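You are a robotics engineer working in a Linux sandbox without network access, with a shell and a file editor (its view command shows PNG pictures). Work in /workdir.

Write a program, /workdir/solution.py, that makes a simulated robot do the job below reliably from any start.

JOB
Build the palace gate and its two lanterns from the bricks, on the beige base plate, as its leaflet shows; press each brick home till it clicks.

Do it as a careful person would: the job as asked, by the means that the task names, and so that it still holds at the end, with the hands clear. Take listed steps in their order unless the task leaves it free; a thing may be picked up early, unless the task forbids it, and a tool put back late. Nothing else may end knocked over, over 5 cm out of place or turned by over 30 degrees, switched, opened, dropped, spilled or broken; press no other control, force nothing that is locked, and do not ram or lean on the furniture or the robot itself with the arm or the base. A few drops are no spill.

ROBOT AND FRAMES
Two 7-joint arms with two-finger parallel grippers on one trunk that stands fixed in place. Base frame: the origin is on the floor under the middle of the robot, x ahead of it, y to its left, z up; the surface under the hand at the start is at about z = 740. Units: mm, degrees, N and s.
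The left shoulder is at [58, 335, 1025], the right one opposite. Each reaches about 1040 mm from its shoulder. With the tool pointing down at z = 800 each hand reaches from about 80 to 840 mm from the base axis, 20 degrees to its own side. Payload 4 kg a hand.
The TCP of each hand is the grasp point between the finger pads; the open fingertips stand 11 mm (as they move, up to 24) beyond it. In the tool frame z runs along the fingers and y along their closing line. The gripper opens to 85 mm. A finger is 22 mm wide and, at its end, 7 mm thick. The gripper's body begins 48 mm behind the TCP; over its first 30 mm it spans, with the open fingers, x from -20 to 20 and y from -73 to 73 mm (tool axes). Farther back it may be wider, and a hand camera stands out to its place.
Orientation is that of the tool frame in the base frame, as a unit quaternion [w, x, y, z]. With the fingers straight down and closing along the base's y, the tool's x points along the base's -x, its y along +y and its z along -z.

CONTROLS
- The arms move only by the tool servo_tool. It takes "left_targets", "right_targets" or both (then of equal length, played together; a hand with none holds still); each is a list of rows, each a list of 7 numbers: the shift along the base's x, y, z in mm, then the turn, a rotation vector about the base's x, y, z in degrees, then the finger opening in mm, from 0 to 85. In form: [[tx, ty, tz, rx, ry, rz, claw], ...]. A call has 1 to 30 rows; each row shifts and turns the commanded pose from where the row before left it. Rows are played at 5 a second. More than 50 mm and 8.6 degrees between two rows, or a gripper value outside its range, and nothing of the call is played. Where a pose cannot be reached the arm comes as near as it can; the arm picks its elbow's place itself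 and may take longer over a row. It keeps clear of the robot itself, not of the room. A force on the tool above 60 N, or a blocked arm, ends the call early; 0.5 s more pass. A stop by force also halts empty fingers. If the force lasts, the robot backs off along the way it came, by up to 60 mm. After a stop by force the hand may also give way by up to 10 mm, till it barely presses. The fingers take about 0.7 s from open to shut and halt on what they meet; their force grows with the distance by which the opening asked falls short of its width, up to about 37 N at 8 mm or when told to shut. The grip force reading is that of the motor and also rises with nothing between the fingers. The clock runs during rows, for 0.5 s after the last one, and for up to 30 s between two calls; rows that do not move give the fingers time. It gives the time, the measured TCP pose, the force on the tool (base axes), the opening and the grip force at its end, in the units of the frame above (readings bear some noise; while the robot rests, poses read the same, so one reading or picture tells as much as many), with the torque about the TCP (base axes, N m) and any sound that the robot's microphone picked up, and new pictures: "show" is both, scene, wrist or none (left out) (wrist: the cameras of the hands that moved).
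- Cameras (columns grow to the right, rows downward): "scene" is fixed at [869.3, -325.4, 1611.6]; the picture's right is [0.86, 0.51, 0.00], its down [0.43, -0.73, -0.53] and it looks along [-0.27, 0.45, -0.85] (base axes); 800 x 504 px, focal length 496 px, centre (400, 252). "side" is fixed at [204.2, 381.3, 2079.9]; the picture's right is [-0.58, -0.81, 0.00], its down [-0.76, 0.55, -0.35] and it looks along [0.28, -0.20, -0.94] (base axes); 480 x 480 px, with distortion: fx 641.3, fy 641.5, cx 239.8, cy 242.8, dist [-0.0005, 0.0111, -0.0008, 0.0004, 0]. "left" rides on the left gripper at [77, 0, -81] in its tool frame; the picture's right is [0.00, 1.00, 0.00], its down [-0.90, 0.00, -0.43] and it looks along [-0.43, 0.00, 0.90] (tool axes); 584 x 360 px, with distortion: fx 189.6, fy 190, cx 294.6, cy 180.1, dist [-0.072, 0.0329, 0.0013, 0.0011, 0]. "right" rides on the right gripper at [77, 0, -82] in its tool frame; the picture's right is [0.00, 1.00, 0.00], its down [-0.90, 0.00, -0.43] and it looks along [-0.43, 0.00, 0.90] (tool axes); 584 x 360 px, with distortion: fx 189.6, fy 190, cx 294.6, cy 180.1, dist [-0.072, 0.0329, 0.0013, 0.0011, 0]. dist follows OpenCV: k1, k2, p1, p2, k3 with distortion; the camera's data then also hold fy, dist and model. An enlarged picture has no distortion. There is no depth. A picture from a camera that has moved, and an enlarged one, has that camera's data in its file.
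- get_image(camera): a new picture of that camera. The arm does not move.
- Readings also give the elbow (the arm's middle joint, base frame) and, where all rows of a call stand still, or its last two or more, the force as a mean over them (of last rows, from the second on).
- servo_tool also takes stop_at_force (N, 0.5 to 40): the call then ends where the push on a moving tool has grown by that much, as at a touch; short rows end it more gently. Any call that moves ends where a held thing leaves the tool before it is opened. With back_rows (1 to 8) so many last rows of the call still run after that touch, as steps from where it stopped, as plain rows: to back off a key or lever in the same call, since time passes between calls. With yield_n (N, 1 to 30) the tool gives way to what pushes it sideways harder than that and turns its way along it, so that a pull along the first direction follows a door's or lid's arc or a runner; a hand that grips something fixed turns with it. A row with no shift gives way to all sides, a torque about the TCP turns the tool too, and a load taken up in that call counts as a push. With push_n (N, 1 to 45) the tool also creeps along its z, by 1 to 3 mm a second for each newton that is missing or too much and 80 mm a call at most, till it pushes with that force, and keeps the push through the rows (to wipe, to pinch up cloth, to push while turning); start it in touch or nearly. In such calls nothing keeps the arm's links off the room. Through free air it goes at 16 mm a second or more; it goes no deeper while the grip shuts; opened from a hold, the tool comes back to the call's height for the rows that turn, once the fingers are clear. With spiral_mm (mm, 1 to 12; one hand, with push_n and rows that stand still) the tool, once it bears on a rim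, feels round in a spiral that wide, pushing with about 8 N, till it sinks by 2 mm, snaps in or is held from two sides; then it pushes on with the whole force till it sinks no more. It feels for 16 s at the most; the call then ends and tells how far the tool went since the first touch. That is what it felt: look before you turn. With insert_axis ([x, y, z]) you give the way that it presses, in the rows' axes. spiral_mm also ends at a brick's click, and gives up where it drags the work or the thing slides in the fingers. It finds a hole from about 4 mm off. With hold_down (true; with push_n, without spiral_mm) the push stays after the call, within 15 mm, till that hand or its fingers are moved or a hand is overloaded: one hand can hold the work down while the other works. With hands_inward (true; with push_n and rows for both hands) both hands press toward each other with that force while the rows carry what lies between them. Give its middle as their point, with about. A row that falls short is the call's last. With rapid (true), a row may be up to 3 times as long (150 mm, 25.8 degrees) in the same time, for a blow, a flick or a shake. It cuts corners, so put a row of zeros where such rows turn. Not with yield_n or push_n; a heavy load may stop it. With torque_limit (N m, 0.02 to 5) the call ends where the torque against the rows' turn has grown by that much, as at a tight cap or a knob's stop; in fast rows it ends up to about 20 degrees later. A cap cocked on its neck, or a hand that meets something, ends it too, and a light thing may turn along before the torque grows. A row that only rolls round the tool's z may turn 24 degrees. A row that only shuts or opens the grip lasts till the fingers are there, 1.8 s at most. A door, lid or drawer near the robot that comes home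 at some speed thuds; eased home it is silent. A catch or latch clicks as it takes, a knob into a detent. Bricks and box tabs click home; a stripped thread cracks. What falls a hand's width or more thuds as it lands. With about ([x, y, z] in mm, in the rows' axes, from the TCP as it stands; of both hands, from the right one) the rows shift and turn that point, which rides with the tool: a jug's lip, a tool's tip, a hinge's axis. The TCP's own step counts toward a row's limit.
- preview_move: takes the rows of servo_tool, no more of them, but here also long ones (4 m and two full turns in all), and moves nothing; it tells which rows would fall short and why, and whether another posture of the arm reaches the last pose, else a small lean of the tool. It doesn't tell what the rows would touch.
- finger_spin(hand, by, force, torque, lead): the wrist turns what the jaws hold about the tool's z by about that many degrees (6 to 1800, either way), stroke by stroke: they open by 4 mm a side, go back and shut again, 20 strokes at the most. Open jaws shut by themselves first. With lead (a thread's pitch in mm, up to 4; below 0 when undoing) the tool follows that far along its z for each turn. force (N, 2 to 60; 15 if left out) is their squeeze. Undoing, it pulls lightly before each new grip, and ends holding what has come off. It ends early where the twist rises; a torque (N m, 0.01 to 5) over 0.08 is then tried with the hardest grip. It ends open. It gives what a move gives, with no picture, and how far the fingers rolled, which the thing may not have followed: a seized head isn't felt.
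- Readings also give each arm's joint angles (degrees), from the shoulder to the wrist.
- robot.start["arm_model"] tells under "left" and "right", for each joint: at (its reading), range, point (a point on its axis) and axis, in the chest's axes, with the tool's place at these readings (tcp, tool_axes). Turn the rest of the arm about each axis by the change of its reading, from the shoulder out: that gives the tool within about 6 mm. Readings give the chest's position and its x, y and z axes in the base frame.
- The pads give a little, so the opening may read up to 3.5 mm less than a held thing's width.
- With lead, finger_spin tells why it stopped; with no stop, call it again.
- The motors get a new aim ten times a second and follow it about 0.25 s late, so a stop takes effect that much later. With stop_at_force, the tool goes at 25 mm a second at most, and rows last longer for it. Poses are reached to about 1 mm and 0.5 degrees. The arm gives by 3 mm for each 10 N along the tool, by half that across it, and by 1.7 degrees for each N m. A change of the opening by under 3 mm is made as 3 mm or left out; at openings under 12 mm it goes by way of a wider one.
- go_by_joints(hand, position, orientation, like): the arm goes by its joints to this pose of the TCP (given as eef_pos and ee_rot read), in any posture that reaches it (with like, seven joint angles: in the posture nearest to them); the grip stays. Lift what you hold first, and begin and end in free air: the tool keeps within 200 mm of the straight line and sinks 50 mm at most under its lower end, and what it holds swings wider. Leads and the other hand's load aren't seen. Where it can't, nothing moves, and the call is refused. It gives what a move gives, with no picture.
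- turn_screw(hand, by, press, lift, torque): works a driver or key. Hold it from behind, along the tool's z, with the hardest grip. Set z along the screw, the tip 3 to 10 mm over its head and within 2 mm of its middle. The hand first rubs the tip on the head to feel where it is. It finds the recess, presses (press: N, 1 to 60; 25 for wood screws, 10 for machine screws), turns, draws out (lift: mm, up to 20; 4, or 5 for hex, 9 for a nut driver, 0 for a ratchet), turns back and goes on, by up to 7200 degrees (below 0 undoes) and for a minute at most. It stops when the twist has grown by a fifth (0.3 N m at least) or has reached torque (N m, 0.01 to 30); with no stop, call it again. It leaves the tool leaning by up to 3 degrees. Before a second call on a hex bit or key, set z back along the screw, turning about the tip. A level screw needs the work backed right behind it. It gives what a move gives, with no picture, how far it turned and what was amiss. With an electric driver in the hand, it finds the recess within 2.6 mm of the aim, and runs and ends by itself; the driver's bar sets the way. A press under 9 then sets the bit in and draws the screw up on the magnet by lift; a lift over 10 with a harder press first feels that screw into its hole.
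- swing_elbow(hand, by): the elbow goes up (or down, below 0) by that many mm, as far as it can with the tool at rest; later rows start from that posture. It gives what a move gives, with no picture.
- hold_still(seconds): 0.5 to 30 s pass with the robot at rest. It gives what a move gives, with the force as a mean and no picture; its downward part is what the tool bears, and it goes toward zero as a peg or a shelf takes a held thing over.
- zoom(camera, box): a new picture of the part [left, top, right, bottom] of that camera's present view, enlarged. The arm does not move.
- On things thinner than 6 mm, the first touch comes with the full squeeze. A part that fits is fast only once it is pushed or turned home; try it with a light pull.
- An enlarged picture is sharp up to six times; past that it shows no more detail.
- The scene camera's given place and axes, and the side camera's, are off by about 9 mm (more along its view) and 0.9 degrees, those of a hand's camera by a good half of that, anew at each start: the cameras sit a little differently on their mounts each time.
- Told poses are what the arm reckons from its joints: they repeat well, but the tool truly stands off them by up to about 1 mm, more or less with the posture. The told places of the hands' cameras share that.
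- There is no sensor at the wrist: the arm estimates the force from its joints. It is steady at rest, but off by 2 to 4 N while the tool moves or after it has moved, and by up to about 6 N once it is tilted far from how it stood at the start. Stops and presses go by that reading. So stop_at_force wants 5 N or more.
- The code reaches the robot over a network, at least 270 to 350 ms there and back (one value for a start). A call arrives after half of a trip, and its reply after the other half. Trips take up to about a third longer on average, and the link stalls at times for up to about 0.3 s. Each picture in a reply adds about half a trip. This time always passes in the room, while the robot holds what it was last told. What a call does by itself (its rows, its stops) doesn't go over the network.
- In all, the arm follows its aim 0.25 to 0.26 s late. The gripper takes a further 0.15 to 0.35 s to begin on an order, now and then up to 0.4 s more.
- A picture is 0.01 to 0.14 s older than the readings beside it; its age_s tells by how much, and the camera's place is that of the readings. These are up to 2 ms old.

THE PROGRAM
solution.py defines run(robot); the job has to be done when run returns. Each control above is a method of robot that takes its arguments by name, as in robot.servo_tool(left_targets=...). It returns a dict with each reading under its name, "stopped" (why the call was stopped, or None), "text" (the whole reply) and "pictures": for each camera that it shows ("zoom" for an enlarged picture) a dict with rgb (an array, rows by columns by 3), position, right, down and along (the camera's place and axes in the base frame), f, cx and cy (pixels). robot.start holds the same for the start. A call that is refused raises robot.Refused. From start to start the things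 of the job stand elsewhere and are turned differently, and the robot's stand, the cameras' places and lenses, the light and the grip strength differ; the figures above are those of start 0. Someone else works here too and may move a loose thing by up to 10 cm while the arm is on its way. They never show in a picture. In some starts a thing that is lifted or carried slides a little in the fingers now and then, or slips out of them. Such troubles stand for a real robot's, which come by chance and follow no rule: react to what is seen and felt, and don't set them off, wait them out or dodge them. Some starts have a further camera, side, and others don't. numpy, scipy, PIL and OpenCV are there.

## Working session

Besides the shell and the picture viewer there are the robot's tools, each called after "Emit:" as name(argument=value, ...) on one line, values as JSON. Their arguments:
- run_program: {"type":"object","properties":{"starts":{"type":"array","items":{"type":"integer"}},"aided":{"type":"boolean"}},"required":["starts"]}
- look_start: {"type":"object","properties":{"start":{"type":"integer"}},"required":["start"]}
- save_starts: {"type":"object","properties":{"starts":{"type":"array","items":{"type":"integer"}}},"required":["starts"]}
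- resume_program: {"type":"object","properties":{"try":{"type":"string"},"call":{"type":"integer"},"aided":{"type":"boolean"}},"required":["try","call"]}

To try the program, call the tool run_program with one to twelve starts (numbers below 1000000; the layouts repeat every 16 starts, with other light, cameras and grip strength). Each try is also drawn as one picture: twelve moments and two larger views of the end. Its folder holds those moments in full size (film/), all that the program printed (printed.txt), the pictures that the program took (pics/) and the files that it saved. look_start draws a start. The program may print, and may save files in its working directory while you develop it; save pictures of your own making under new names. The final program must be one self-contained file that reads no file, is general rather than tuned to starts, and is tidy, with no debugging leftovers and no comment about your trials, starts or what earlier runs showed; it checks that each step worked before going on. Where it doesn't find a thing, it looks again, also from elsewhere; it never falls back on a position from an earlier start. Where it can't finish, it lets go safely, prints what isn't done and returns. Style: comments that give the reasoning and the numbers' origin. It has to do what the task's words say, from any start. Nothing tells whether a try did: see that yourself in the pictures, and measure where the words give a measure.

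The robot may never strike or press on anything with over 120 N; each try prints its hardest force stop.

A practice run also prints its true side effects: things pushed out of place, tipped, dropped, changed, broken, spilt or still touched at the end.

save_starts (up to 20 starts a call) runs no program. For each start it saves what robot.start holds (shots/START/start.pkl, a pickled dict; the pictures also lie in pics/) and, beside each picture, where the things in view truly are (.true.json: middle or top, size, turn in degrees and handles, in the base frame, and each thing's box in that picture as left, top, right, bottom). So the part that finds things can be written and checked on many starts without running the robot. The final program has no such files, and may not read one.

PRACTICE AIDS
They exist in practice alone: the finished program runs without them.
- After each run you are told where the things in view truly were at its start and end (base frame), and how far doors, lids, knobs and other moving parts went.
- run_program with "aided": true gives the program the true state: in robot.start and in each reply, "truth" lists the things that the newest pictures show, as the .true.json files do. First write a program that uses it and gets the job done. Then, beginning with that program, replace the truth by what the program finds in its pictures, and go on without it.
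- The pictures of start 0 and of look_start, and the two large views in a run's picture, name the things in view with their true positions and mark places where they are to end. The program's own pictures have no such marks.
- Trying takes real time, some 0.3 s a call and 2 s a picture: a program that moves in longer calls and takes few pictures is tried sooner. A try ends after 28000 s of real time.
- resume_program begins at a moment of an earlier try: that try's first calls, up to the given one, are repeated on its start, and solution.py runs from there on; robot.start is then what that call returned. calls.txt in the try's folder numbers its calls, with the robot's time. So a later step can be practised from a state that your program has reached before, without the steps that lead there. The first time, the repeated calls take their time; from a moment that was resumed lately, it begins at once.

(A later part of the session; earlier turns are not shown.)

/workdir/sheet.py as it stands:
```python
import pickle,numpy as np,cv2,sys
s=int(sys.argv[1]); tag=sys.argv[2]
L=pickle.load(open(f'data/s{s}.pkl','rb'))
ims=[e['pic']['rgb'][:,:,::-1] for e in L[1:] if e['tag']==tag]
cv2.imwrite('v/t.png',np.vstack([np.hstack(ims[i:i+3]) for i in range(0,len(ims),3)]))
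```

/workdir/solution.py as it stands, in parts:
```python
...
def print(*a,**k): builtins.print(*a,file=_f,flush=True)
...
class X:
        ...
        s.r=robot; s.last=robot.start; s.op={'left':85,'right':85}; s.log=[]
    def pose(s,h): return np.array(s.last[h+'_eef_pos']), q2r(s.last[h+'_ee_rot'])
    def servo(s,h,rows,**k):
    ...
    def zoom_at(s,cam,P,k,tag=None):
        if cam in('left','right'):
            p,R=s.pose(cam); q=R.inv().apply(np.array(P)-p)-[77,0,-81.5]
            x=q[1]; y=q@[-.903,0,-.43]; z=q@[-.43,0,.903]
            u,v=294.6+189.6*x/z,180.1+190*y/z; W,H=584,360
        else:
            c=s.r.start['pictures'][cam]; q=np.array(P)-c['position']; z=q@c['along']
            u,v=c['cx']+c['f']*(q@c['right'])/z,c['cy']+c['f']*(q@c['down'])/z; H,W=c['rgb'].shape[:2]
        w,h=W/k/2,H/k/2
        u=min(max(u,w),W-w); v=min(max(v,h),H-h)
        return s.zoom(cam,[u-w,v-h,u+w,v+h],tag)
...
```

View /workdir/v/t.png

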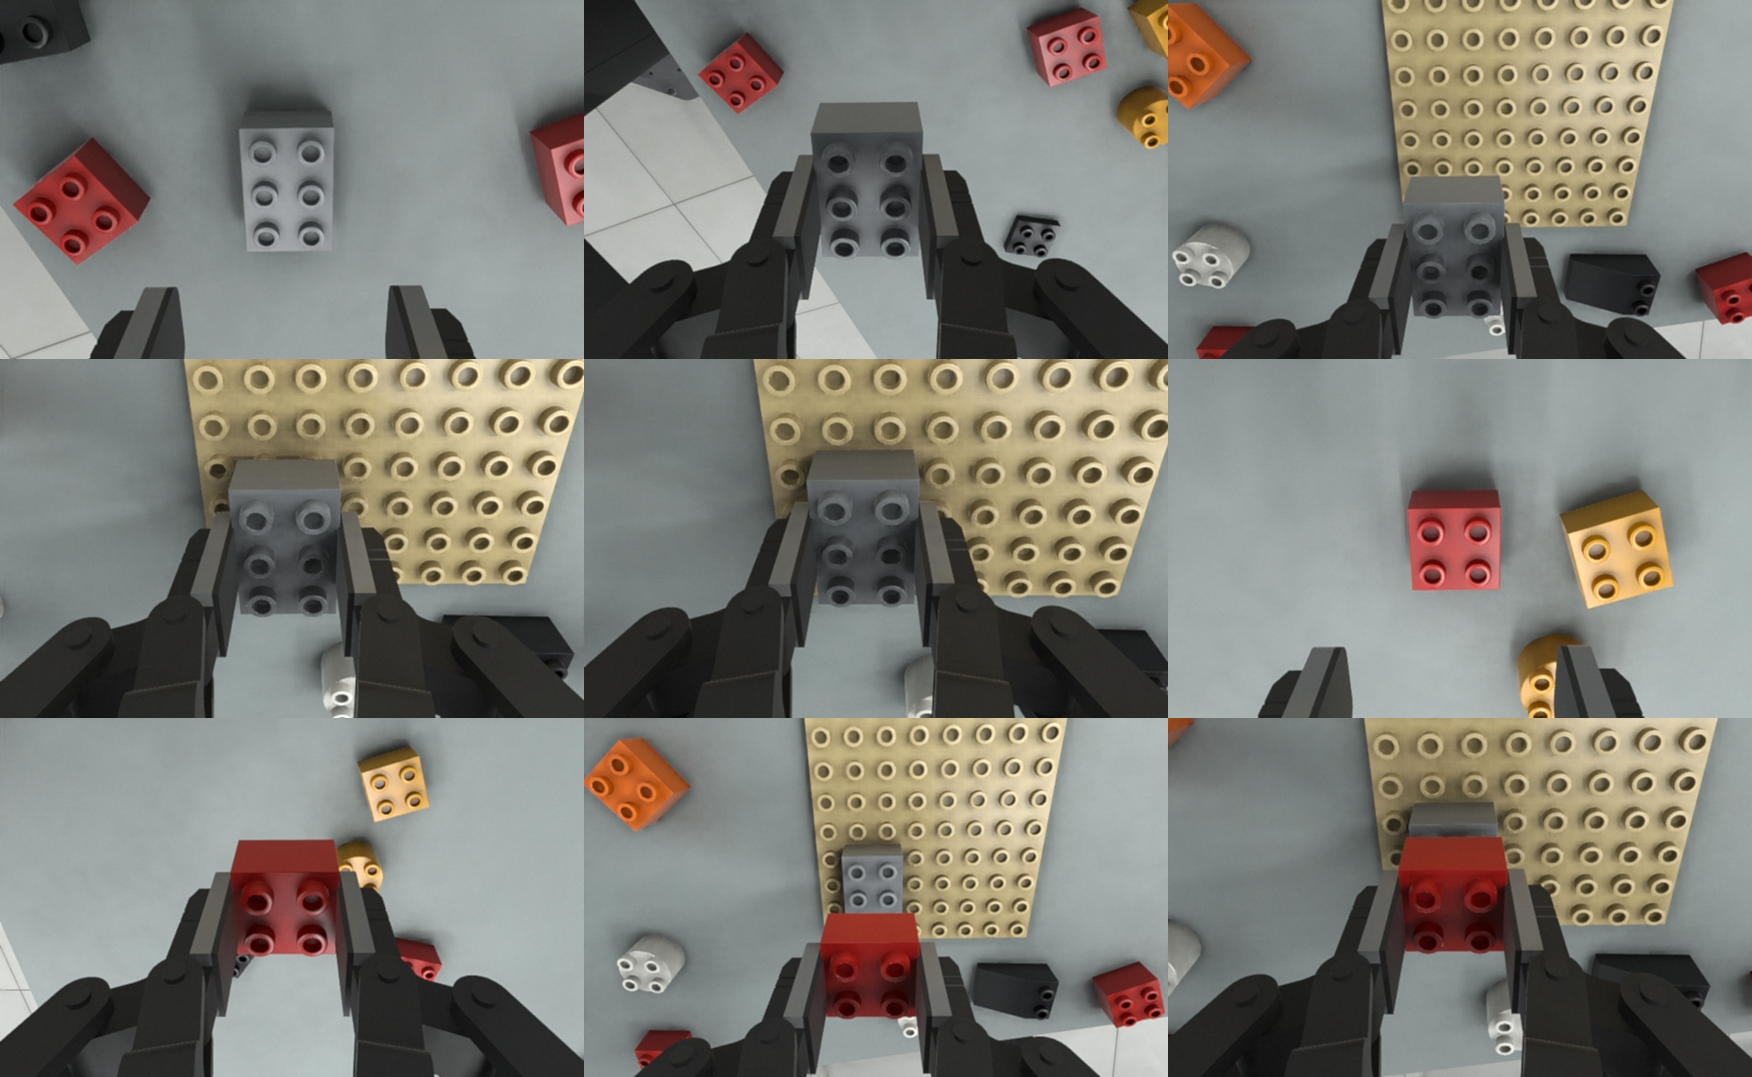

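```bash
mkdir -p /workdir/src; cd /workdir
cat > src/a_parts.py <<'E'
import numpy as np
import cv2
from scipy.optimize import least_squares
from scipy.spatial.transform import Rotation

cv2.setNumThreads(1)

X, Y, Z = np.eye(3)


# ------------------------------------------------------------------ frames
# A pose is a 4 x 4 matrix; lengths are in mm and angles in degrees.

def turn(axis, degrees=1.0):
    """Rotation matrix about an axis (or of a rotation vector in degrees)."""
    return cv2.Rodrigues(np.radians(np.asarray(axis, float) * degrees))[0]


def rotvec(rot):
    return Rotation.from_matrix(rot).as_rotvec(degrees=True)


def pose(point=(0, 0, 0), rot=np.eye(3)):
    m = np.eye(4)
    m[:3, :3], m[:3, 3] = rot, point
    return m


def inv(m):
    return pose(-m[:3, :3].T @ m[:3, 3], m[:3, :3].T)


def carry(m, points):
    return np.asarray(points, float) @ m[:3, :3].T + m[:3, 3]


def shifted(m, by):
    return pose(m[:3, 3] + by, m[:3, :3])


def flat(x, y, z, yaw):
    return pose((x, y, z), turn(Z, yaw))


def yaw_of(m):
    return np.degrees(np.arctan2(m[1, 0], m[0, 0]))


def norm(v):
    return np.linalg.norm(v, axis=-1)


def unit(v):
    return v / np.maximum(norm(v), 1e-9)[..., None]


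def angle_between(a, b):
    return np.degrees(np.arccos(np.clip(unit(a) @ unit(b), -1, 1)))


def wrap(angle, period=360.0):
    return (angle + period / 2) % period - period / 2


# ------------------------------------------------------------------ the parts
# The bricks are of the large, toddler's kind: twice the small brick's measures.
PITCH, COURSE, THIN = 16.0, 19.2, 6.4
STUD_HEIGHT, STUD_RADIUS, STUD_BORE = 4.4, 4.7, 3.3
LIP = 6.4       # height of a sloped brick's low end
PLAY = 0.1      # a brick's face stands this far inside its grid line


class Solid:
    """A convex body: an outline in the plane across `axis`, drawn out along it."""

    def __init__(self, outline, axis, low, high):
        outline = np.asarray(outline, float)
        self.count = len(outline)
        self.corners = np.vstack([np.insert(outline, axis, h, axis=1) for h in (low, high)])
        along = np.eye(3)[axis]
        ring = self.corners[:self.count]
        normals = unit(np.cross(np.roll(ring, -1, 0) - ring, along))
        normals *= np.sign(np.sum(normals * (ring - ring.mean(0)), 1))[:, None]
        self.normals = np.vstack([normals, -along, along])
        self.offsets = (self.corners @ self.normals.T).max(0)

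    def distance(self, points):
        """Lower bound of the points' distance from the body; below 0 inside it."""
        return (points @ self.normals.T - self.offsets).max(-1)

    def hides(self, points, eye, shrink=0.3):
        """Which of the points the body hides from the eye."""
        room = self.offsets - shrink - points @ self.normals.T
        rate = (eye - points) @ self.normals.T
        at = room / np.where(np.abs(rate) < 1e-9, 1e-9, rate)
        enter = np.where(rate < 0, at, 0).max(1)
        leave = np.where(rate >= 0, at, 1).min(1)
        return enter < leave


def box(x0, x1, y0, y1, z0, z1):
    return Solid([(x0, y0), (x1, y0), (x1, y1), (x0, y1)], 2, z0, z1)


def circle(count):
    a = (np.arange(count) + 0.5) * 2 * np.pi / count
    return np.stack([np.cos(a), np.sin(a), 0 * a], 1)


class Shape:
    """A part's body and points along the edges that a camera can see on it.

    The origin is the middle of its underside, x runs along it and z along the
    studs; a sloped brick has its studs at -x.
    """

    def __init__(self, length, width, height, form="box"):
        self.form, self.height = form, height
        self.half = a, b = length * PITCH / 2 - PLAY, width * PITCH / 2 - PLAY
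        if form == "slope":
            side = [(-a, 0), (a, 0), (a, LIP), (PITCH - a, height), (-a, height)]
            self.body = Solid(side, 1, -b, b)
        elif form == "round":
            self.body = Solid(circle(32)[:, :2] * a / np.cos(np.pi / 32), 2, 0, height)
        else:
            self.body = box(-a, a, -b, b, 0, height)
        self.symmetry = 360 if form == "slope" else 90 if length == width else 180
        self.studs = np.array([((i - (length - 1) / 2) * PITCH, (j - (width - 1) / 2) * PITCH, height)
                               for i in range(1 if form == "slope" else length) for j in range(width)])
        self.hull = np.vstack([self.body.corners] + [
            s + circle(4) * STUD_RADIUS + Z * STUD_HEIGHT for s in self.studs])
        self.middle = Z * height / 2
        rows = self._body_edges() + self._stud_edges()
        self.points, self.tangents, self.face_a, self.face_b, roles = map(np.array, zip(*rows))
        self.on_stud, self.outline_only = roles == "stud", roles == "outline"

    def _body_edges(self):
        body, n, rows = self.body, self.body.count, []
        lines = []
        for i in range(n):
            j = (i + 1) % n
            lines += [(i, j, i, n, "body"), (i + n, j + n, i, n + 1, "body"),
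                      (j, j + n, i, j, "outline" if self.form == "round" else "body")]
        for i, j, fa, fb, role in lines:
            p, q = body.corners[i], body.corners[j]
            count = max(1, round(norm(q - p) / 2.5))
            rows += [(p + (q - p) * (k + 0.5) / count, unit(q - p), body.normals[fa], body.normals[fb], role)
                     for k in range(count)]
        return rows

    def _stud_edges(self):
        rows = []
        for stud in self.studs + Z * STUD_HEIGHT:
            rows += [(stud + r * STUD_RADIUS, np.cross(Z, r), Z, r, "stud") for r in circle(12)]
            rows += [(stud + r * STUD_BORE, np.cross(Z, r), Z, Z, "stud") for r in circle(10)]
        return rows

    def seen_from(self, eye):
        """Which edge points face an eye (in the part's frame) and lie behind none of its studs."""
        ray = eye - self.points
        a, b = np.sum(self.face_a * ray, 1) > 0, np.sum(self.face_b * ray, 1) > 0
        seen = np.where(self.outline_only, a != b, a | b)
        if eye[2] > self.height + STUD_HEIGHT:
            low = np.flatnonzero(seen & ~self.on_stud)
            rise = (self.height + STUD_HEIGHT - self.points[low, 2]) / ray[low, 2]
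            over = self.points[low, :2] + ray[low, :2] * rise[:, None]
            seen[low] = norm(over[:, None] - self.studs[:, :2]).min(1) > STUD_RADIUS + 0.3
        else:
            seen[self.on_stud] &= ~self.body.hides(self.points[self.on_stud], eye)
        return seen


SQUARE, ROUND = Shape(2, 2, COURSE), Shape(2, 2, COURSE, "round")
PLATE = Shape(10, 8, THIN)
KINDS = {
    "grey 2x3": Shape(3, 2, COURSE), "teal 2x4": Shape(4, 2, COURSE), "teal 2x6": Shape(6, 2, COURSE),
    "red 2x2": SQUARE, "orange 2x2": SQUARE, "yellow 2x2": SQUARE,
    "yellow round": ROUND, "white round": ROUND,
    "black slope": Shape(3, 2, COURSE, "slope"), "black cap": Shape(2, 2, THIN),
}
E
cat > src/b_edges.py <<'E'


# ------------------------------------------------------------------ fitting shapes to pictures

class View:
    """An undistorted picture and its camera's pose (x right, y down, z along the view)."""

    def __init__(self, rgb, f, centre, camera, hand=None, tool=None):
        self.rgb, self.f, self.centre, self.camera = rgb, f, np.asarray(centre, float), camera
        self.hand, self.tool = hand, tool
        self.size = np.array(rgb.shape[1::-1])
        # The square root lifts the faint edges of the black bricks to the level of the others.
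        self.tone = cv2.GaussianBlur(np.sqrt(rgb.astype(np.float32) + 4), (0, 0), 0.7)
        self.hiders = []    # (solid, pose) of what may stand in front of the parts
        self._slopes = None

    @property
    def eye(self):
        return self.camera[:3, 3]

    def project(self, points):
        local = (points - self.eye) @ self.camera[:3, :3]
        return local[..., :2] / np.maximum(local[..., 2:], 1.0) * self.f + self.centre

    def on_level(self, pixels, z):
        """Where the pixels' rays meet the level z."""
        pixels = (np.asarray(pixels, float) - self.centre) / self.f
        rays = pixels @ self.camera[:3, :2].T + self.camera[:3, 2]
        return self.eye + rays * ((z - self.eye[2]) / np.minimum(rays[..., 2], -0.05))[..., None]

    def scale(self, point):
        """Pixels per mm at a point."""
        return self.f / max((point - self.eye) @ self.camera[:3, 2], 1.0)

    def shows(self, points, margin=2):
        pixels = self.project(points)
        shown = np.all((pixels >= margin) & (pixels <= self.size - 1 - margin), 1)
        for solid, place in self.hiders:
            back = inv(place)
            shown[shown] = ~solid.hides(carry(back, points[shown]), carry(back, self.eye))
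        return shown

    def sample(self, image, pixels):
        pixels = pixels.astype(np.float32)
        return cv2.remap(image, pixels[..., 0], pixels[..., 1], cv2.INTER_LINEAR,
                         borderMode=cv2.BORDER_REPLICATE)

    def slopes(self):
        """The tone's gradient (along columns, along rows) and the strength that counts as an edge."""
        if self._slopes is None:
            gx, gy = (cv2.Sobel(self.tone, cv2.CV_32F, *d, scale=1 / 8) for d in ((1, 0), (0, 1)))
            # Most of a picture is bare table, so a low quantile of the gradient is its grain.
            grain = np.quantile(np.sqrt(np.mean(gx[::3, ::3] ** 2 + gy[::3, ::3] ** 2, 2)), 0.3)
            self._slopes = gx, gy, max(0.06, 4.5 * grain)
        return self._slopes


def edge_points(view, parts, place, hide=True):
    """The visible edge points of (shape, pose) parts that move together, and their normals in the picture."""
    points, tangents = [], []
    for shape, local in parts:
        m = place @ local
        seen = shape.seen_from(carry(inv(m), view.eye))
        points.append(carry(m, shape.points[seen]))
        tangents.append(shape.tangents[seen] @ m[:3, :3].T)
    points, tangents = np.vstack(points), np.vstack(tangents)
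    share = 1.0
    if hide:
        keep = view.shows(points)
        share = keep.mean()
        for shape, local in parts if len(parts) > 1 else ():
            back = inv(place @ local)
            keep[keep] = ~shape.body.hides(carry(back, points[keep]), carry(back, view.eye))
        points, tangents = points[keep], tangents[keep]
    run = unit(view.project(points + tangents * 0.1) - view.project(points))
    return points, run[:, ::-1] * (1, -1), share


def nearest_edges(view, pixels, normals, reach):
    """For each pixel: how far along its normal the likeliest edge lies, and how clear it is (0 to 1)."""
    steps = np.arange(-np.ceil(2 * reach) - 2, np.ceil(2 * reach) + 2.1) / 2
    line = pixels[:, None] + normals[:, None] * steps[:, None]
    gx, gy, level = view.slopes()
    gx, gy = view.sample(gx, line), view.sample(gy, line)
    nx, ny = normals[:, 0, None, None], normals[:, 1, None, None]
    across = np.sqrt(np.mean((gx * nx + gy * ny) ** 2, 2))
    along = np.sqrt(np.mean((gx * ny - gy * nx) ** 2, 2))
    before, here, after = across[:, :-4], across[:, 2:-2], across[:, 4:]
    peak = (here >= across[:, 1:-3]) & (here > across[:, 3:-1])
    clear = np.maximum(here - along[:, 2:-2], 0) ** 2
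    clear = peak * clear / (clear + level ** 2)
    row = np.arange(len(pixels))
    best = np.argmax(clear * np.exp(-(steps[2:-2] / reach) ** 2), 1)
    a, b, c = before[row, best], here[row, best], after[row, best]
    fine = np.clip(0.5 * (c - a) / np.maximum(2 * b - a - c, 1e-6), -0.5, 0.5)
    return steps[2:-2][best] + fine, clear[row, best]


class Fit:
    """A fitted pose with the evidence for it."""

    def __init__(self, view, parts, place):
        self.view, self.pose = view, place
        self.points, self.normals, self.share = edge_points(view, parts, place)
        self.match = self.evidence = 0.0
        if len(self.points) < 12:
            return
        pixels = view.project(self.points)
        near = max(0.9, 0.35 * view.scale(place[:3, 3]))
        offsets, clear = nearest_edges(view, pixels, self.normals, 2 * near)
        self.weights = clear * np.exp(-(offsets / near) ** 2)
        self.pixels = pixels + self.normals * offsets[:, None]
        self.match = self.weights.mean()
        # Points that find no edge count against a shape, so that neither a part of
        # a larger brick nor a larger brick round a small one comes out best.
        self.evidence = np.sum(self.weights - 0.3)


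# Ways in which a pose may move in a fit: (shift, turn) in the base frame.
ON_TABLE = np.eye(6)[[0, 1, 5]]
FREE = np.eye(6)


def refine(view, parts, place, ways=ON_TABLE, reach=2.0, slack=None):
    """Draws a pose onto the picture's edges from up to `reach` mm off.

    `slack` is how far each way is expected to go (mm, degrees); it holds the pose
    where the picture says little.
    """
    pixel_reach = reach * view.scale(place[:3, 3])
    hold = np.diag(1 / np.broadcast_to(30.0 if slack is None else slack, len(ways)) ** 2)
    gone = np.zeros(len(ways))
    for step in range(8):
        near = max(pixel_reach * 0.7 ** step, 1.2)
        if step in (0, 3):
            points, normals, _ = edge_points(view, parts, place)
            local = carry(inv(place), points)
        if len(local) < 12:
            break
        points = carry(place, local)
        pixels = view.project(points)
        offsets, clear = nearest_edges(view, pixels, normals, near)
        moves = ways[:, None, :3] + np.cross(np.radians(ways[:, None, 3:]), points - place[:3, 3])
        rates = np.sum((view.project(points + 0.01 * moves) - pixels) * normals, 2).T / 0.01
        change = np.zeros(len(ways))
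        for _ in range(3):
            weights = clear / (1 + ((offsets - rates @ change) / (0.4 * near)) ** 2) ** 2
            change = np.linalg.solve((rates.T * weights) @ rates + hold,
                                     (rates.T * weights) @ offsets - hold @ gone)
        gone += change
        twist = change @ ways
        place = pose(place[:3, 3] + twist[:3], turn(twist[3:]) @ place[:3, :3])
    return Fit(view, parts, place)


def alone(shape):
    return [(shape, np.eye(4))]


def scan(view, parts, guesses, radius, keep=3, hide=False):
    """Slides each guessed pose up to `radius` mm across the picture; gives the likeliest level poses."""
    gx, gy, level = view.slopes()
    scale = view.scale(guesses[0][:3, 3])
    shrink = min(1.0, 1.1 / scale)      # a pixel per mm is enough here
    reach = int(np.ceil(radius * scale * shrink))
    models = []
    for guess in guesses:
        points, normals, _ = edge_points(view, parts, guess, hide)
        stride = 1 + len(points) // 400
        models.append((view.project(points[::stride]), normals[::stride]))
    every = np.vstack([m[0] for m in models])
    if not len(every):
        return []
    corner = np.maximum(every.min(0), -view.size) - (reach + 2) / shrink
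    extent = np.minimum(every.max(0), 2 * view.size) - corner + (reach + 3) / shrink
    x0, y0 = np.floor(corner).astype(int)
    width, height = np.ceil(extent).astype(int)
    cut = np.float32([[1, 0, -x0], [0, 1, -y0]])
    gx, gy = (cv2.warpAffine(g, cut, (width, height), flags=cv2.INTER_NEAREST) for g in (gx, gy))
    xx, xy, yy = (gx * gx).mean(2), (gx * gy).mean(2), (gy * gy).mean(2)
    maps = []
    for a in np.arange(8) * np.pi / 8:
        lead = np.maximum((xx - yy) * np.float32(np.cos(2 * a)) + xy * np.float32(2 * np.sin(2 * a)), 0)
        lead = lead ** 3 / ((xx + yy) ** 2 + 1e-9)
        lead = cv2.GaussianBlur(lead / (lead + np.float32(2 * level ** 2)), (0, 0), 0.6 / shrink)
        maps.append(cv2.resize(lead, None, fx=shrink, fy=shrink, interpolation=cv2.INTER_AREA))
    windows = np.lib.stride_tricks.sliding_window_view(np.array(maps), (2 * reach + 1,) * 2, (1, 2))
    found = []
    for guess, (pixels, normals) in zip(guesses, models):
        if len(pixels) < 12:
            continue
        at = np.round((pixels - (x0, y0) + 0.5) * shrink - 0.5).astype(int) - reach
        at = np.clip(at, 0, np.array(windows.shape[2:0:-1]) - 1)
        bins = np.round(np.arctan2(normals[:, 1], normals[:, 0]) * 8 / np.pi).astype(int) % 8
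        score = np.zeros(windows.shape[3:], np.float32)
        for k in range(0, len(bins), 50):
            score += windows[bins[k:k + 50], at[k:k + 50, 1], at[k:k + 50, 0]].sum(0)
        score /= len(bins)
        middle = view.on_level(pixels.mean(0), carry(guess, parts[0][0].middle * 2)[2])
        for _ in range(keep):
            row, column = np.unravel_index(score.argmax(), score.shape)
            slide = (np.array([column, row]) - reach) / shrink
            found.append((score[row, column],
                          shifted(guess, view.on_level(pixels.mean(0) + slide, middle[2]) - middle)))
            score[max(row - 3, 0):row + 4, max(column - 3, 0):column + 4] = 0
    found.sort(key=lambda item: -item[0])
    best = []
    for _, place in found:
        if all(norm(place[:3, 3] - b[:3, 3]) > 3 or norm(rotvec(place[:3, :3] @ b[:3, :3].T)) > 12 for b in best):
            best.append(place)
            if len(best) == keep:
                break
    return best


def spun(place, angles, pivot=(0, 0, 0)):
    """The pose turned about the vertical through one of its points, by each angle."""
    centre = carry(place, pivot)
    return [pose(centre) @ flat(0, 0, 0, a) @ pose(-centre) @ place for a in angles]


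def locate(view, parts, guesses, radius, keep=3, ways=ON_TABLE):
    fits = [refine(view, parts, p, ways) for p in scan(view, parts, guesses, radius, keep)]
    return max(fits, key=lambda fit: fit.evidence, default=None)


def stitch(pictures):
    """One picture, focal length and centre from enlargements taken from one place."""
    f = max(p["f"] for p in pictures)
    if len(pictures) == 1:
        return pictures[0]["rgb"], f, (pictures[0]["cx"], pictures[0]["cy"])
    spans = np.array([(np.array([(0, 0), np.array(p["rgb"].shape[1::-1]) - 1]) - (p["cx"], p["cy"])) * f / p["f"]
                      for p in pictures])
    centre = -np.floor(spans[:, 0].min(0))
    size = tuple(np.ceil(spans[:, 1].max(0) + centre).astype(int))
    total, weight = np.zeros((*size[::-1], 3), np.float32), np.zeros(size[::-1], np.float32)
    for p, span in sorted(zip(pictures, spans), key=lambda item: norm(item[1].mean(0))):
        k = f / p["f"]
        move = np.float32([[k, 0, span[0, 0] + centre[0]], [0, k, span[0, 1] + centre[1]]])
        rows, columns = (np.minimum(np.arange(n), np.arange(n)[::-1]) for n in p["rgb"].shape[:2])
        feather = cv2.warpAffine(np.float32(np.outer(rows, columns)), move, size)
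        tile = cv2.warpAffine(np.float32(p["rgb"]), move, size, flags=cv2.INTER_CUBIC,
                              borderMode=cv2.BORDER_REPLICATE)
        # Each enlargement has its own exposure: match it where it overlaps the others.
        both = (feather > 100) & (weight > 100)
        if both.any():
            tile *= np.median((total[both][::7] / weight[both][::7, None] + 1) / (tile[both][::7] + 1), 0)
        total += tile * feather[..., None]
        weight += feather
    return np.clip(total / np.maximum(weight, 1e-3)[..., None], 0, None), f, centre
E
cat > lib.py <<'E'
import glob,pickle,time
for _f in sorted(glob.glob('/workdir/src/[a-y]_*.py')): exec(compile(open(_f).read(),_f,'exec'))
def campose(p): 
    R=np.stack([p['right'],p['down'],p['along']],1); u,_,vt=np.linalg.svd(R); return pose(p['position'],u@vt)
def toolpose(st,h):
    q=st[h+'_ee_rot']; return pose(st[h+'_eef_pos'],Rotation.from_quat([*q[1:],q[0]]).as_matrix())
def mkview(es):
    rgb,f,c=stitch([e['pic'] for e in es]); e=es[0]
    return View(rgb,f,c,campose(e['pic']),e['cam'],toolpose(e['state'],e['cam']))
def load(s):
    L=pickle.load(open(f'/workdir/data/s{s}.pkl','rb'))
    sv=[mkview([e for e in L[1:] if e['tag']==t]) for t in ('survey377','survey137','survey-277','survey-37')]
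    cal=[mkview([e]) for e in L[1:] if e['tag']=='cal']
    return L[0]['truth'],sv,cal
def draw(view,fits,k=1,crop=None,labels=None):
    im=cv2.resize(np.clip(view.rgb,0,255).astype(np.uint8)[:,:,::-1],None,fx=k,fy=k,interpolation=cv2.INTER_CUBIC)
    for i,f in enumerate(fits):
        if len(f.points)<12: continue
        px=(view.project(f.points)+.5)*k-.5
        for p,w in zip(px,f.weights): cv2.circle(im,tuple(int(round(v*8)) for v in p),6 if k>1 else 3,(0,255,0) if w>.4 else (255,0,255),-1,cv2.LINE_AA,3)
        if labels: cv2.putText(im,labels[i],(int(px[:,0].min()),int(px[:,1].min())-3),0,.45,(255,255,0),1,cv2.LINE_AA)
    if crop is not None: im=im[crop[1]*k:crop[3]*k,crop[0]*k:crop[2]*k]
    return im
E
cat > t1.py <<'E'
from lib import *
L=pickle.load(open('runs/008_start0/log.pkl','rb'))
out=[]
for i,kind,g in ((0,'grey 2x3',(501,-57,740,68)),(5,'red 2x2',(604,-92,740,-91))):
    v=mkview([L[i]]); t=time.time()
    f=locate(v,alone(KINDS[kind]),spun(flat(*g),range(-12,13,4)),12)
    print(time.time()-t,f.pose[:3,3],yaw_of(f.pose),f.match,v.slopes()[2])
    f=refine(v,alone(KINDS[kind]),f.pose,np.eye(6)[[0,1,2,5]]); print(f.pose[:3,3],yaw_of(f.pose),f.match)
    out.append(draw(v,[f],4,(200,90,380,280)))
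v=mkview([L[7]]); t=time.time()
f=locate(v,alone(PLATE),spun(flat(576,76,740,169),range(-4,5,2)),10); print(time.time()-t)
f=refine(v,alone(PLATE),f.pose,FREE); print(f.pose[:3,3],rotvec(f.pose[:3,:3]),f.match)
out.append(draw(v,[f],4,(320,40,500,230)))
cv2.imwrite('v/t.png',np.hstack(out))
E
python3 t1.py
```

```text
0.02663874626159668 [496.99077643 -57.54823633 740.        ] 67.41897894794745 0.33418537850627034 0.07702594
[495.88378745 -60.45125656 734.98586986] 69.06736288042076 0.5807057902675107
0.022439002990722656 [600.87601032 -94.15115722 740.        ] -90.51150986348789 0.43586811853121576 0.06722472
[600.34664911 -96.11553548 734.47736426] -90.48990914725607 0.6826105822278592
0.0925440788269043
[572.83278675  80.88265463 740.68982584] [ -1.29247502  -1.81435257 170.23248966] 0.39168560919629225
```

View /workdir/v/t.png

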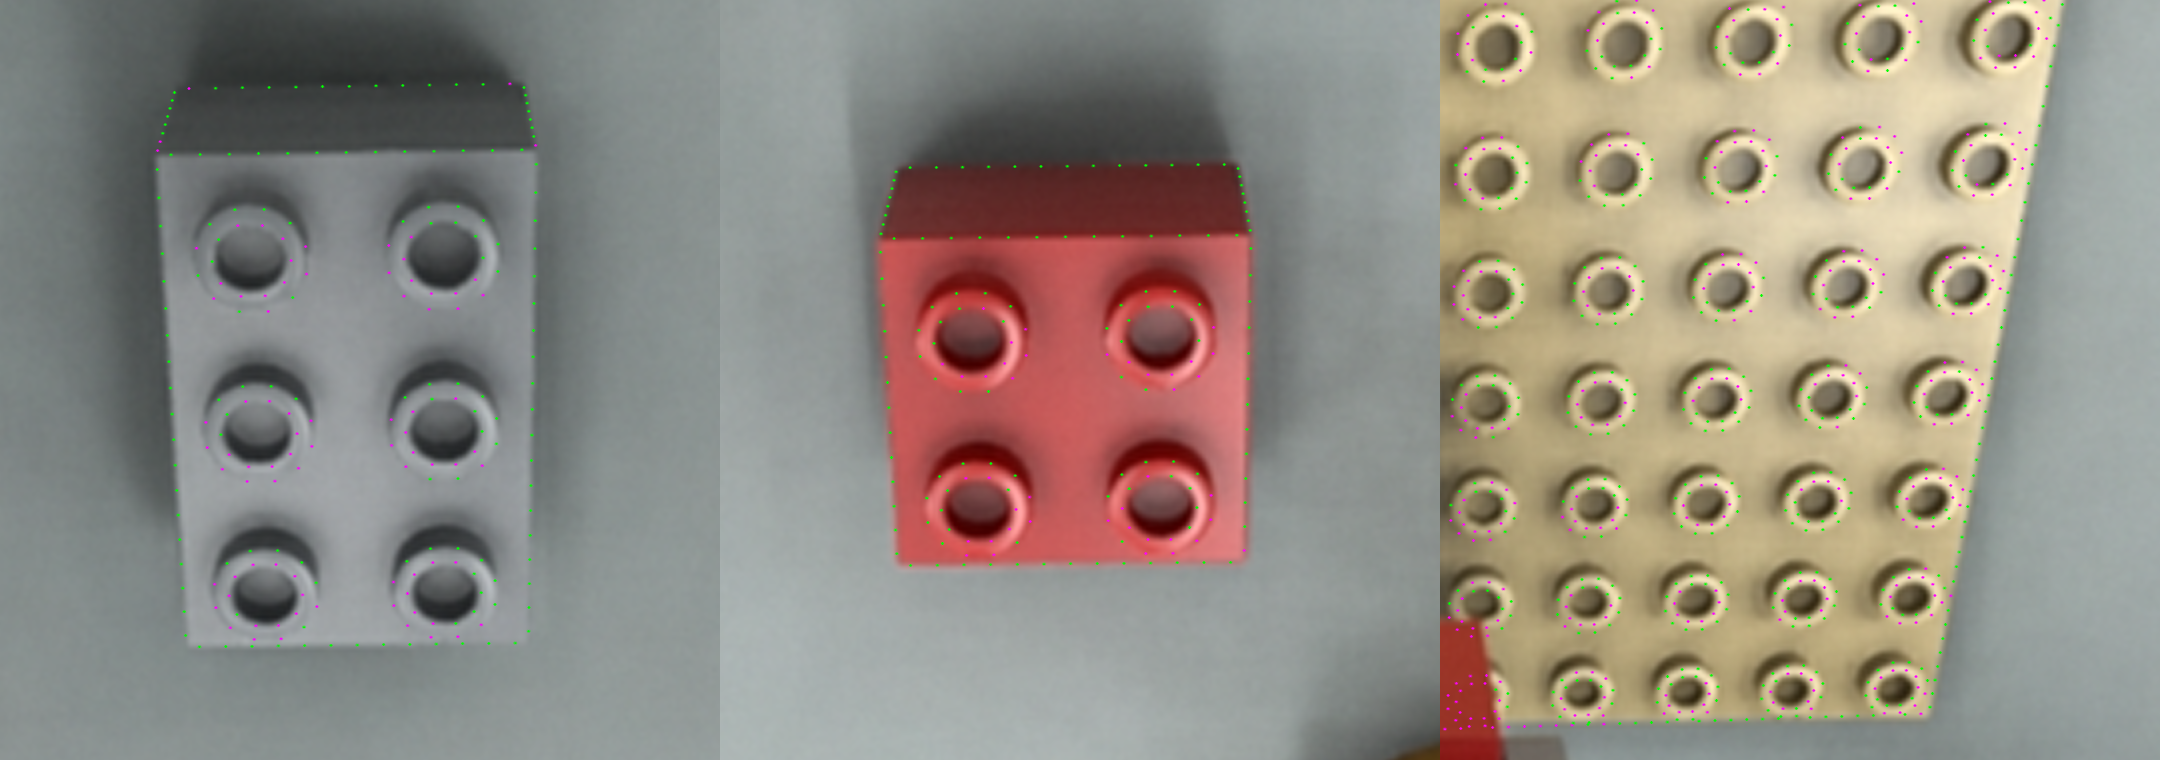

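```bash
cd /workdir; python3 - <<'E'
import re
p='src/a_parts.py'; s=open(p).read()
s=s.replace('''        rows = []
        for stud in self.studs + Z * STUD_HEIGHT:
            rows += [(stud + r * STUD_RADIUS, np.cross(Z, r), Z, r, "stud") for r in circle(12)]
            rows += [(stud + r * STUD_BORE, np.cross(Z, r), Z, Z, "stud") for r in circle(10)]''','''        # A stud's rim is lighter than its hole and its side; the tangents' sense records which way.
        rows = []
        for stud in self.studs + Z * STUD_HEIGHT:
            rows += [(stud + r * STUD_RADIUS, np.cross(Z, r), Z, Z, "stud") for r in circle(10)]
            rows += [(stud + r * STUD_BORE, np.cross(r, Z), Z, Z, "stud") for r in circle(10)]''')
s=s.replace("4.4, 4.7, 3.3","4.4, 4.7, 2.95")
open(p,'w').write(s)
p='src/b_edges.py'; s=open(p).read()
s=s.replace('''    points, tangents = [], []
    for shape, local in parts:
        m = place @ local
        seen = shape.seen_from(carry(inv(m), view.eye))
        points.append(carry(m, shape.points[seen]))
        tangents.append(shape.tangents[seen] @ m[:3, :3].T)
    points, tangents = np.vstack(points), np.vstack(tangents)
''','''    points, tangents, rims = [], [], []
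    for shape, local in parts:
        m = place @ local
        seen = shape.seen_from(carry(inv(m), view.eye))
        points.append(carry(m, shape.points[seen]))
        tangents.append(shape.tangents[seen] @ m[:3, :3].T)
        rims.append(shape.on_stud[seen])
    points, tangents, rims = map(np.concatenate, (points, tangents, rims))
''')
s=s.replace("points, tangents = points[keep], tangents[keep]","points, tangents, rims = points[keep], tangents[keep], rims[keep]")
s=s.replace("return points, run[:, ::-1] * (1, -1), share","return points, run[:, ::-1] * (1, -1), rims, share")
s=s.replace("def nearest_edges(view, pixels, normals, reach):","def nearest_edges(view, pixels, normals, rims, reach):")
s=s.replace('''    across = np.sqrt(np.mean((gx * nx + gy * ny) ** 2, 2))
''','''    across = gx * nx + gy * ny
    across[rims] = np.maximum(across[rims], 0)
    across = np.sqrt(np.mean(across ** 2, 2))
''')
s=s.replace("self.points, self.normals, self.share = edge","self.points, self.normals, self.rims, self.share = edge")
s=s.replace("nearest_edges(view, pixels, self.normals, 2 * near)","nearest_edges(view, pixels, self.normals, self.rims, 2 * near)")
s=s.replace("points, normals, _ = edge_points(view, parts, place)","points, normals, rims, _ = edge_points(view, parts, place)")
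s=s.replace("nearest_edges(view, pixels, normals, near)","nearest_edges(view, pixels, normals, rims, near)")
s=s.replace("points, normals, _ = edge_points(view, parts, guess, hide)","points, normals, _, _ = edge_points(view, parts, guess, hide)")
open(p,'w').write(s)
E
cat > t2.py <<'E'
from lib import *
def stats(v,sh,f):
    loc=carry(inv(f.pose),f.points); hit=v.on_level(f.pixels,0)  # per point on own level
    rays=unit(hit-v.eye); n=f.pose[:3,2]
    hit=v.eye+rays*(((f.points-v.eye)@n)/(rays@n))[:,None]; d=carry(inv(f.pose),hit)
    st=sh.studs[norm(loc[:,None,:2]-sh.studs[:,:2]).argmin(1)]
    r0=norm((loc-st)[:,:2]); r1=norm((d-st)[:,:2]); w=f.weights
    o=f.rims&(r0>4)&(w>.2); b=f.rims&(r0<4)&(w>.2)
    top=~f.rims&(abs(loc[:,2]-sh.height)<.01)&(w>.2)
    ey=top&(abs(abs(loc[:,1])-sh.half[1])<.01); ex=top&(abs(abs(loc[:,0])-sh.half[0])<.01)
    return 'outer %.2f bore %.2f studshift %s %s hx %.2f hy %.2f'%(np.median(r1[o]),np.median(r1[b]),np.round(2*(d-loc)[o,:2].mean(0),2),np.round(2*(d-loc)[b,:2].mean(0),2),abs(d[ex,0]).mean(),abs(d[ey,1]).mean())
L=pickle.load(open('runs/008_start0/log.pkl','rb'))
for i,kind,g in ((0,'grey 2x3',(501,-57,740,68)),(5,'red 2x2',(604,-92,740,-91))):
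    v=mkview([L[i]]); t=time.time()
    f=locate(v,alone(KINDS[kind]),spun(flat(*g),range(-12,13,4)),12)
    f=refine(v,alone(KINDS[kind]),f.pose,np.eye(6)[[0,1,2,5]]); print(f.pose[:3,3],yaw_of(f.pose),f.match,stats(v,KINDS[kind],f))
for s in (0,1,2):
    T,sv,cal=load(s); p=T[0]
    for v in cal:
        t=time.time()
        f=locate(v,alone(PLATE),spun(flat(*p['centre'][:2],740,p['yaw']),range(-2,3,2)),14,ways=np.eye(6)[[0,1,2,5]])
        f=refine(v,alone(PLATE),f.pose,FREE); print(s,'%.2f'%(time.time()-t),np.round(f.pose[:3,3]-[*p['centre'][:2],740],1),np.round(np.degrees(f.pose[:2,2]),2),'%.2f'%f.match,stats(v,PLATE,f))
cv2.imwrite('v/t.png',draw(v,[f],3))
E
python3 t2.py
```

```text
[495.91358984 -60.37752801 735.10798799] 69.11374779834236 0.741642749377207 outer 4.59 bore 2.91 studshift [-0.  0.] [0.04 0.01] hx 23.89 hy 15.86
[600.34071031 -96.0088949  734.63062801] -90.45805681852897 0.7928884162207261 outer 4.58 bore 2.96 studshift [0.04 0.  ] [-0.09 -0.02] hx 15.86 hy 15.97
0 0.11 [ 3.3 -3.7  2.6] [-0.38 -0.26] 0.91 outer 4.56 bore 2.92 studshift [ 0.01 -0.01] [-0.    0.02] hx 79.86 hy 63.72
0 0.11 [2.5 2.1 2.9] [ 0.14 -0.53] 0.88 outer 4.57 bore 2.94 studshift [0.02 0.  ] [-0.    0.01] hx 79.76 hy 63.86
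0 0.11 [-3.6  1.7  3.3] [ 0.44 -0.05] 0.86 outer 4.56 bore 2.90 studshift [0.   0.05] [-0.   -0.01] hx 79.79 hy 63.75
0 0.11 [-2.1 -3.5 -3.3] [-0.31 -0.66] 0.82 outer 4.67 bore 2.71 studshift [0.01 0.05] [ 0.03 -0.01] hx 79.82 hy 63.88
0 0.12 [-6.   1.4 -3.5] [-0.31  0.21] 0.85 outer 4.63 bore 2.78 studshift [0.01 0.02] [-0.04  0.  ] hx 79.84 hy 63.91
0 0.11 [-1.   4.9 -3.4] [0.27 0.41] 0.84 outer 4.72 bore 2.67 studshift [ 0.   -0.02] [-0.02  0.02] hx 79.86 hy 63.82
1 0.12 [ -4.9  -8.2 -13.2] [-0.05  0.16] 0.71 outer 4.65 bore 2.77 studshift [-0.    0.01] [0.01 0.02] hx 79.85 hy 63.94
1 0.11 [ 8.1 -4.9 -6. ] [ 0.26 -1.18] 0.15 outer 4.73 bore 2.92 studshift [-0.02 -0.05] [ 0.   -0.02] hx 80.07 hy 63.95
1 0.11 [  4.3   8.2 -13.6] [ 0.35 -0.46] 0.63 outer 4.71 bore 2.70 studshift [-0.03  0.01] [ 0.01 -0.07] hx 79.87 hy 63.52
1 0.12 [-0.6  2.   2.5] [ 0.02 -0.41] 0.85 outer 4.63 bore 2.75 studshift [0.   0.03] [ 0.02 -0.02] hx 79.85 hy 63.85
1 0.12 [ 2.2 -3.1  2.6] [-0.18 -0.09] 0.85 outer 4.62 bore 2.81 studshift [0.   0.03] [-0.02  0.  ] hx 79.83 hy 63.90
1 0.11 [-2.9 -6.4  2.2] [0.02 0.25] 0.87 outer 4.71 bore 2.70 studshift [-0.   -0.01] [-0.02  0.03] hx 79.87 hy 63.87
2 0.11 [2.3 1.6 4.9] [-0.15  0.09] 0.79 outer 4.70 bore 2.68 studshift [ 0.01 -0.01] [-0.01 -0.02] hx 79.77 hy 63.94
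2 0.12 [-1.1  2.5  5.3] [-0.43 -0.07] 0.78 outer 4.65 bore 2.76 studshift [-0.01 -0.04] [ 0.01 -0.08] hx 79.95 hy 63.82
2 0.10 [-2.  -0.7  5.2] [-0.13 -0.5 ] 0.72 outer 4.70 bore 2.63 studshift [-0.09  0.02] [0.02 0.03] hx 79.93 hy 63.87
2 0.11 [4.  1.2 4. ] [-0.34 -0.01] 0.86 outer 4.57 bore 2.88 studshift [-0.03 -0.02] [-0.01  0.01] hx 79.78 hy 63.82
2 0.11 [ 3.9 -2.2  3.8] [-0.03  0.22] 0.85 outer 4.57 bore 2.91 studshift [-0.   -0.01] [-0.02 -0.02] hx 79.88 hy 63.80
2 0.10 [ 0.1 -2.2  3.9] [ 0.19 -0.15] 0.88 outer 4.61 bore 2.86 studshift [0.01 0.01] [-0.02 -0.01] hx 79.77 hy 63.86
```

View /workdir/v/t.png

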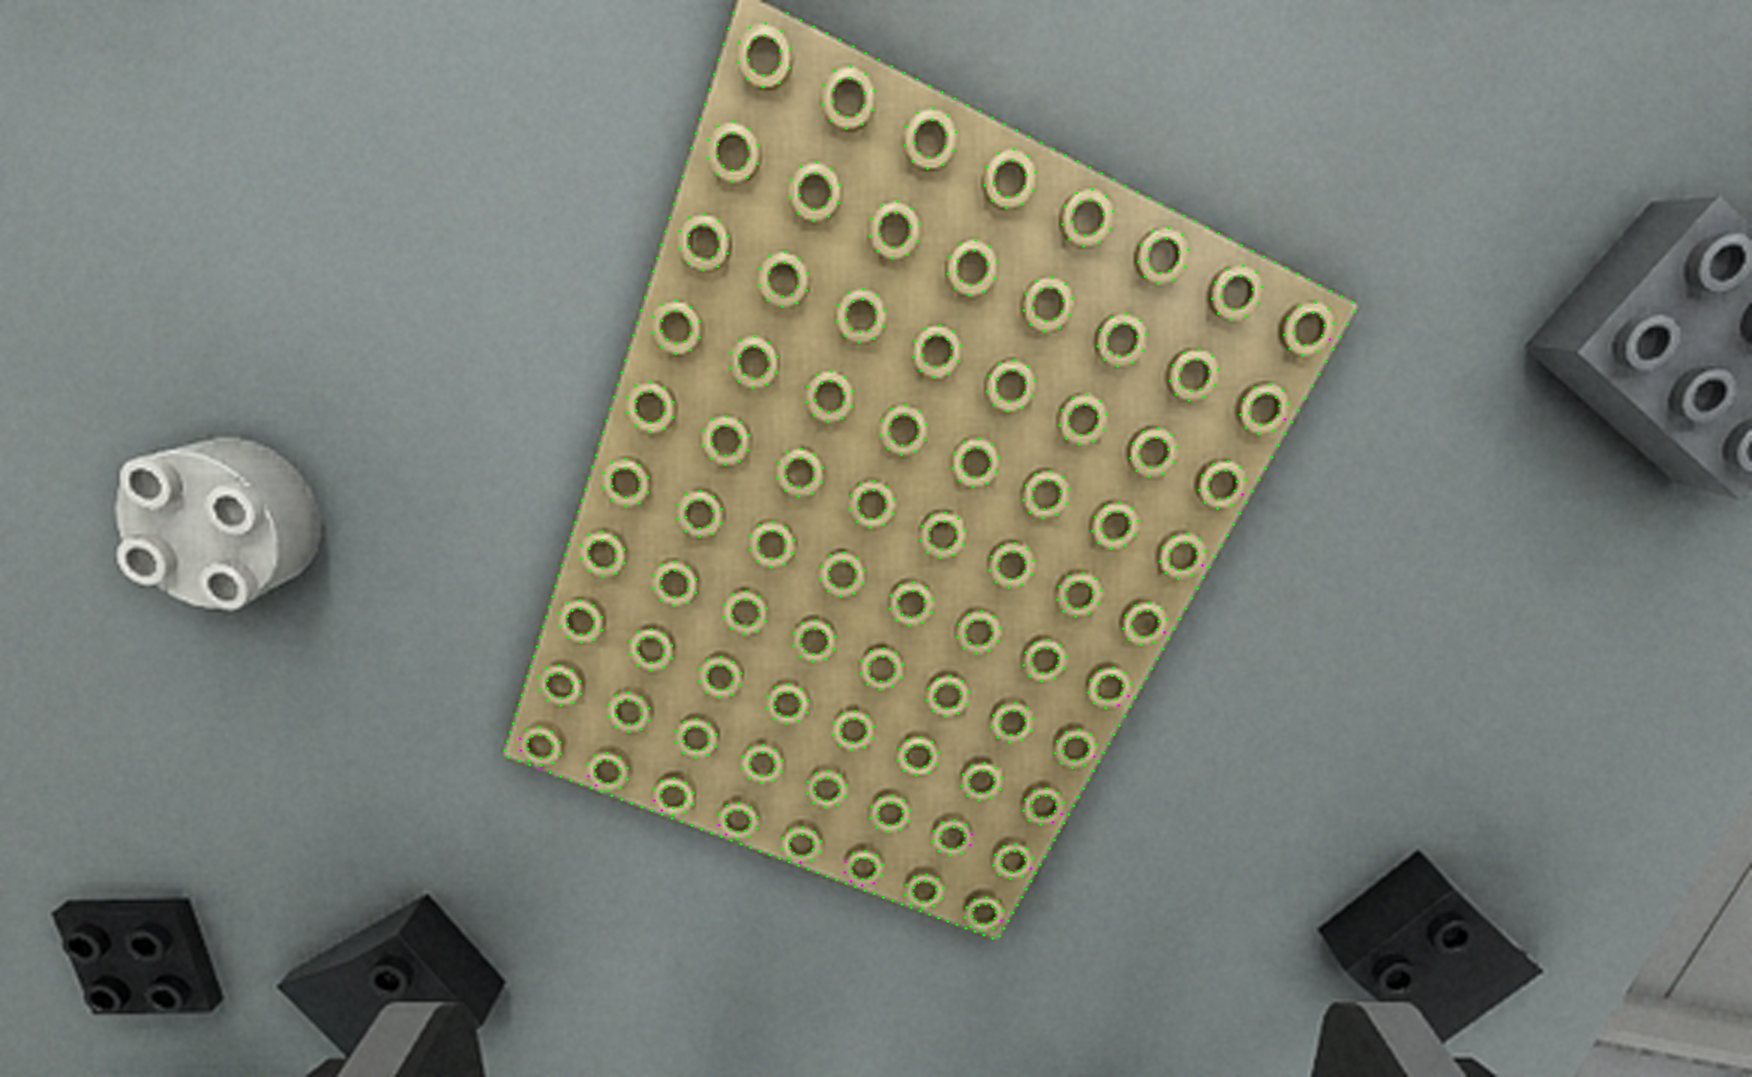

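```bash
cd /workdir; sed -i 's/4.4, 4.7, 2.95/4.4, 4.6, 2.85/; s/^PLAY = 0.1 /PLAY = 0.15/' src/a_parts.py
cat > t3.py <<'E'
from lib import *
def blobs(view):
    gx,gy,level=view.slopes()
    g=np.sqrt(np.mean(gx*gx+gy*gy,2))
    return g,level
import sys
ims=[]
for s in map(int,sys.argv[1:]):
    T,sv,cal=load(s)
    for v in (sv[0],sv[3]):
        g,level=blobs(v); print(s,level,v.size)
        im=np.clip(v.rgb[:,:,::-1],0,255).astype(np.uint8).copy()
        im[g>level*.8]=(0,255,255); im[g>level*1.3]=(0,0,255)
        ims.append(cv2.resize(im,(1000,450),interpolation=cv2.INTER_AREA))
cv2.imwrite('v/t.png',np.vstack([np.hstack(ims[i:i+2]) for i in range(0,len(ims),2)]))
E
python3 t3.py 1 8 14
```

```text
1 0.11903967 [1373  601]
1 0.06787105 [1373  601]
8 0.14579383 [1373  601]
8 0.11625426 [1373  601]
14 0.06346133 [1373  601]
14 0.0702973 [1373  601]
```

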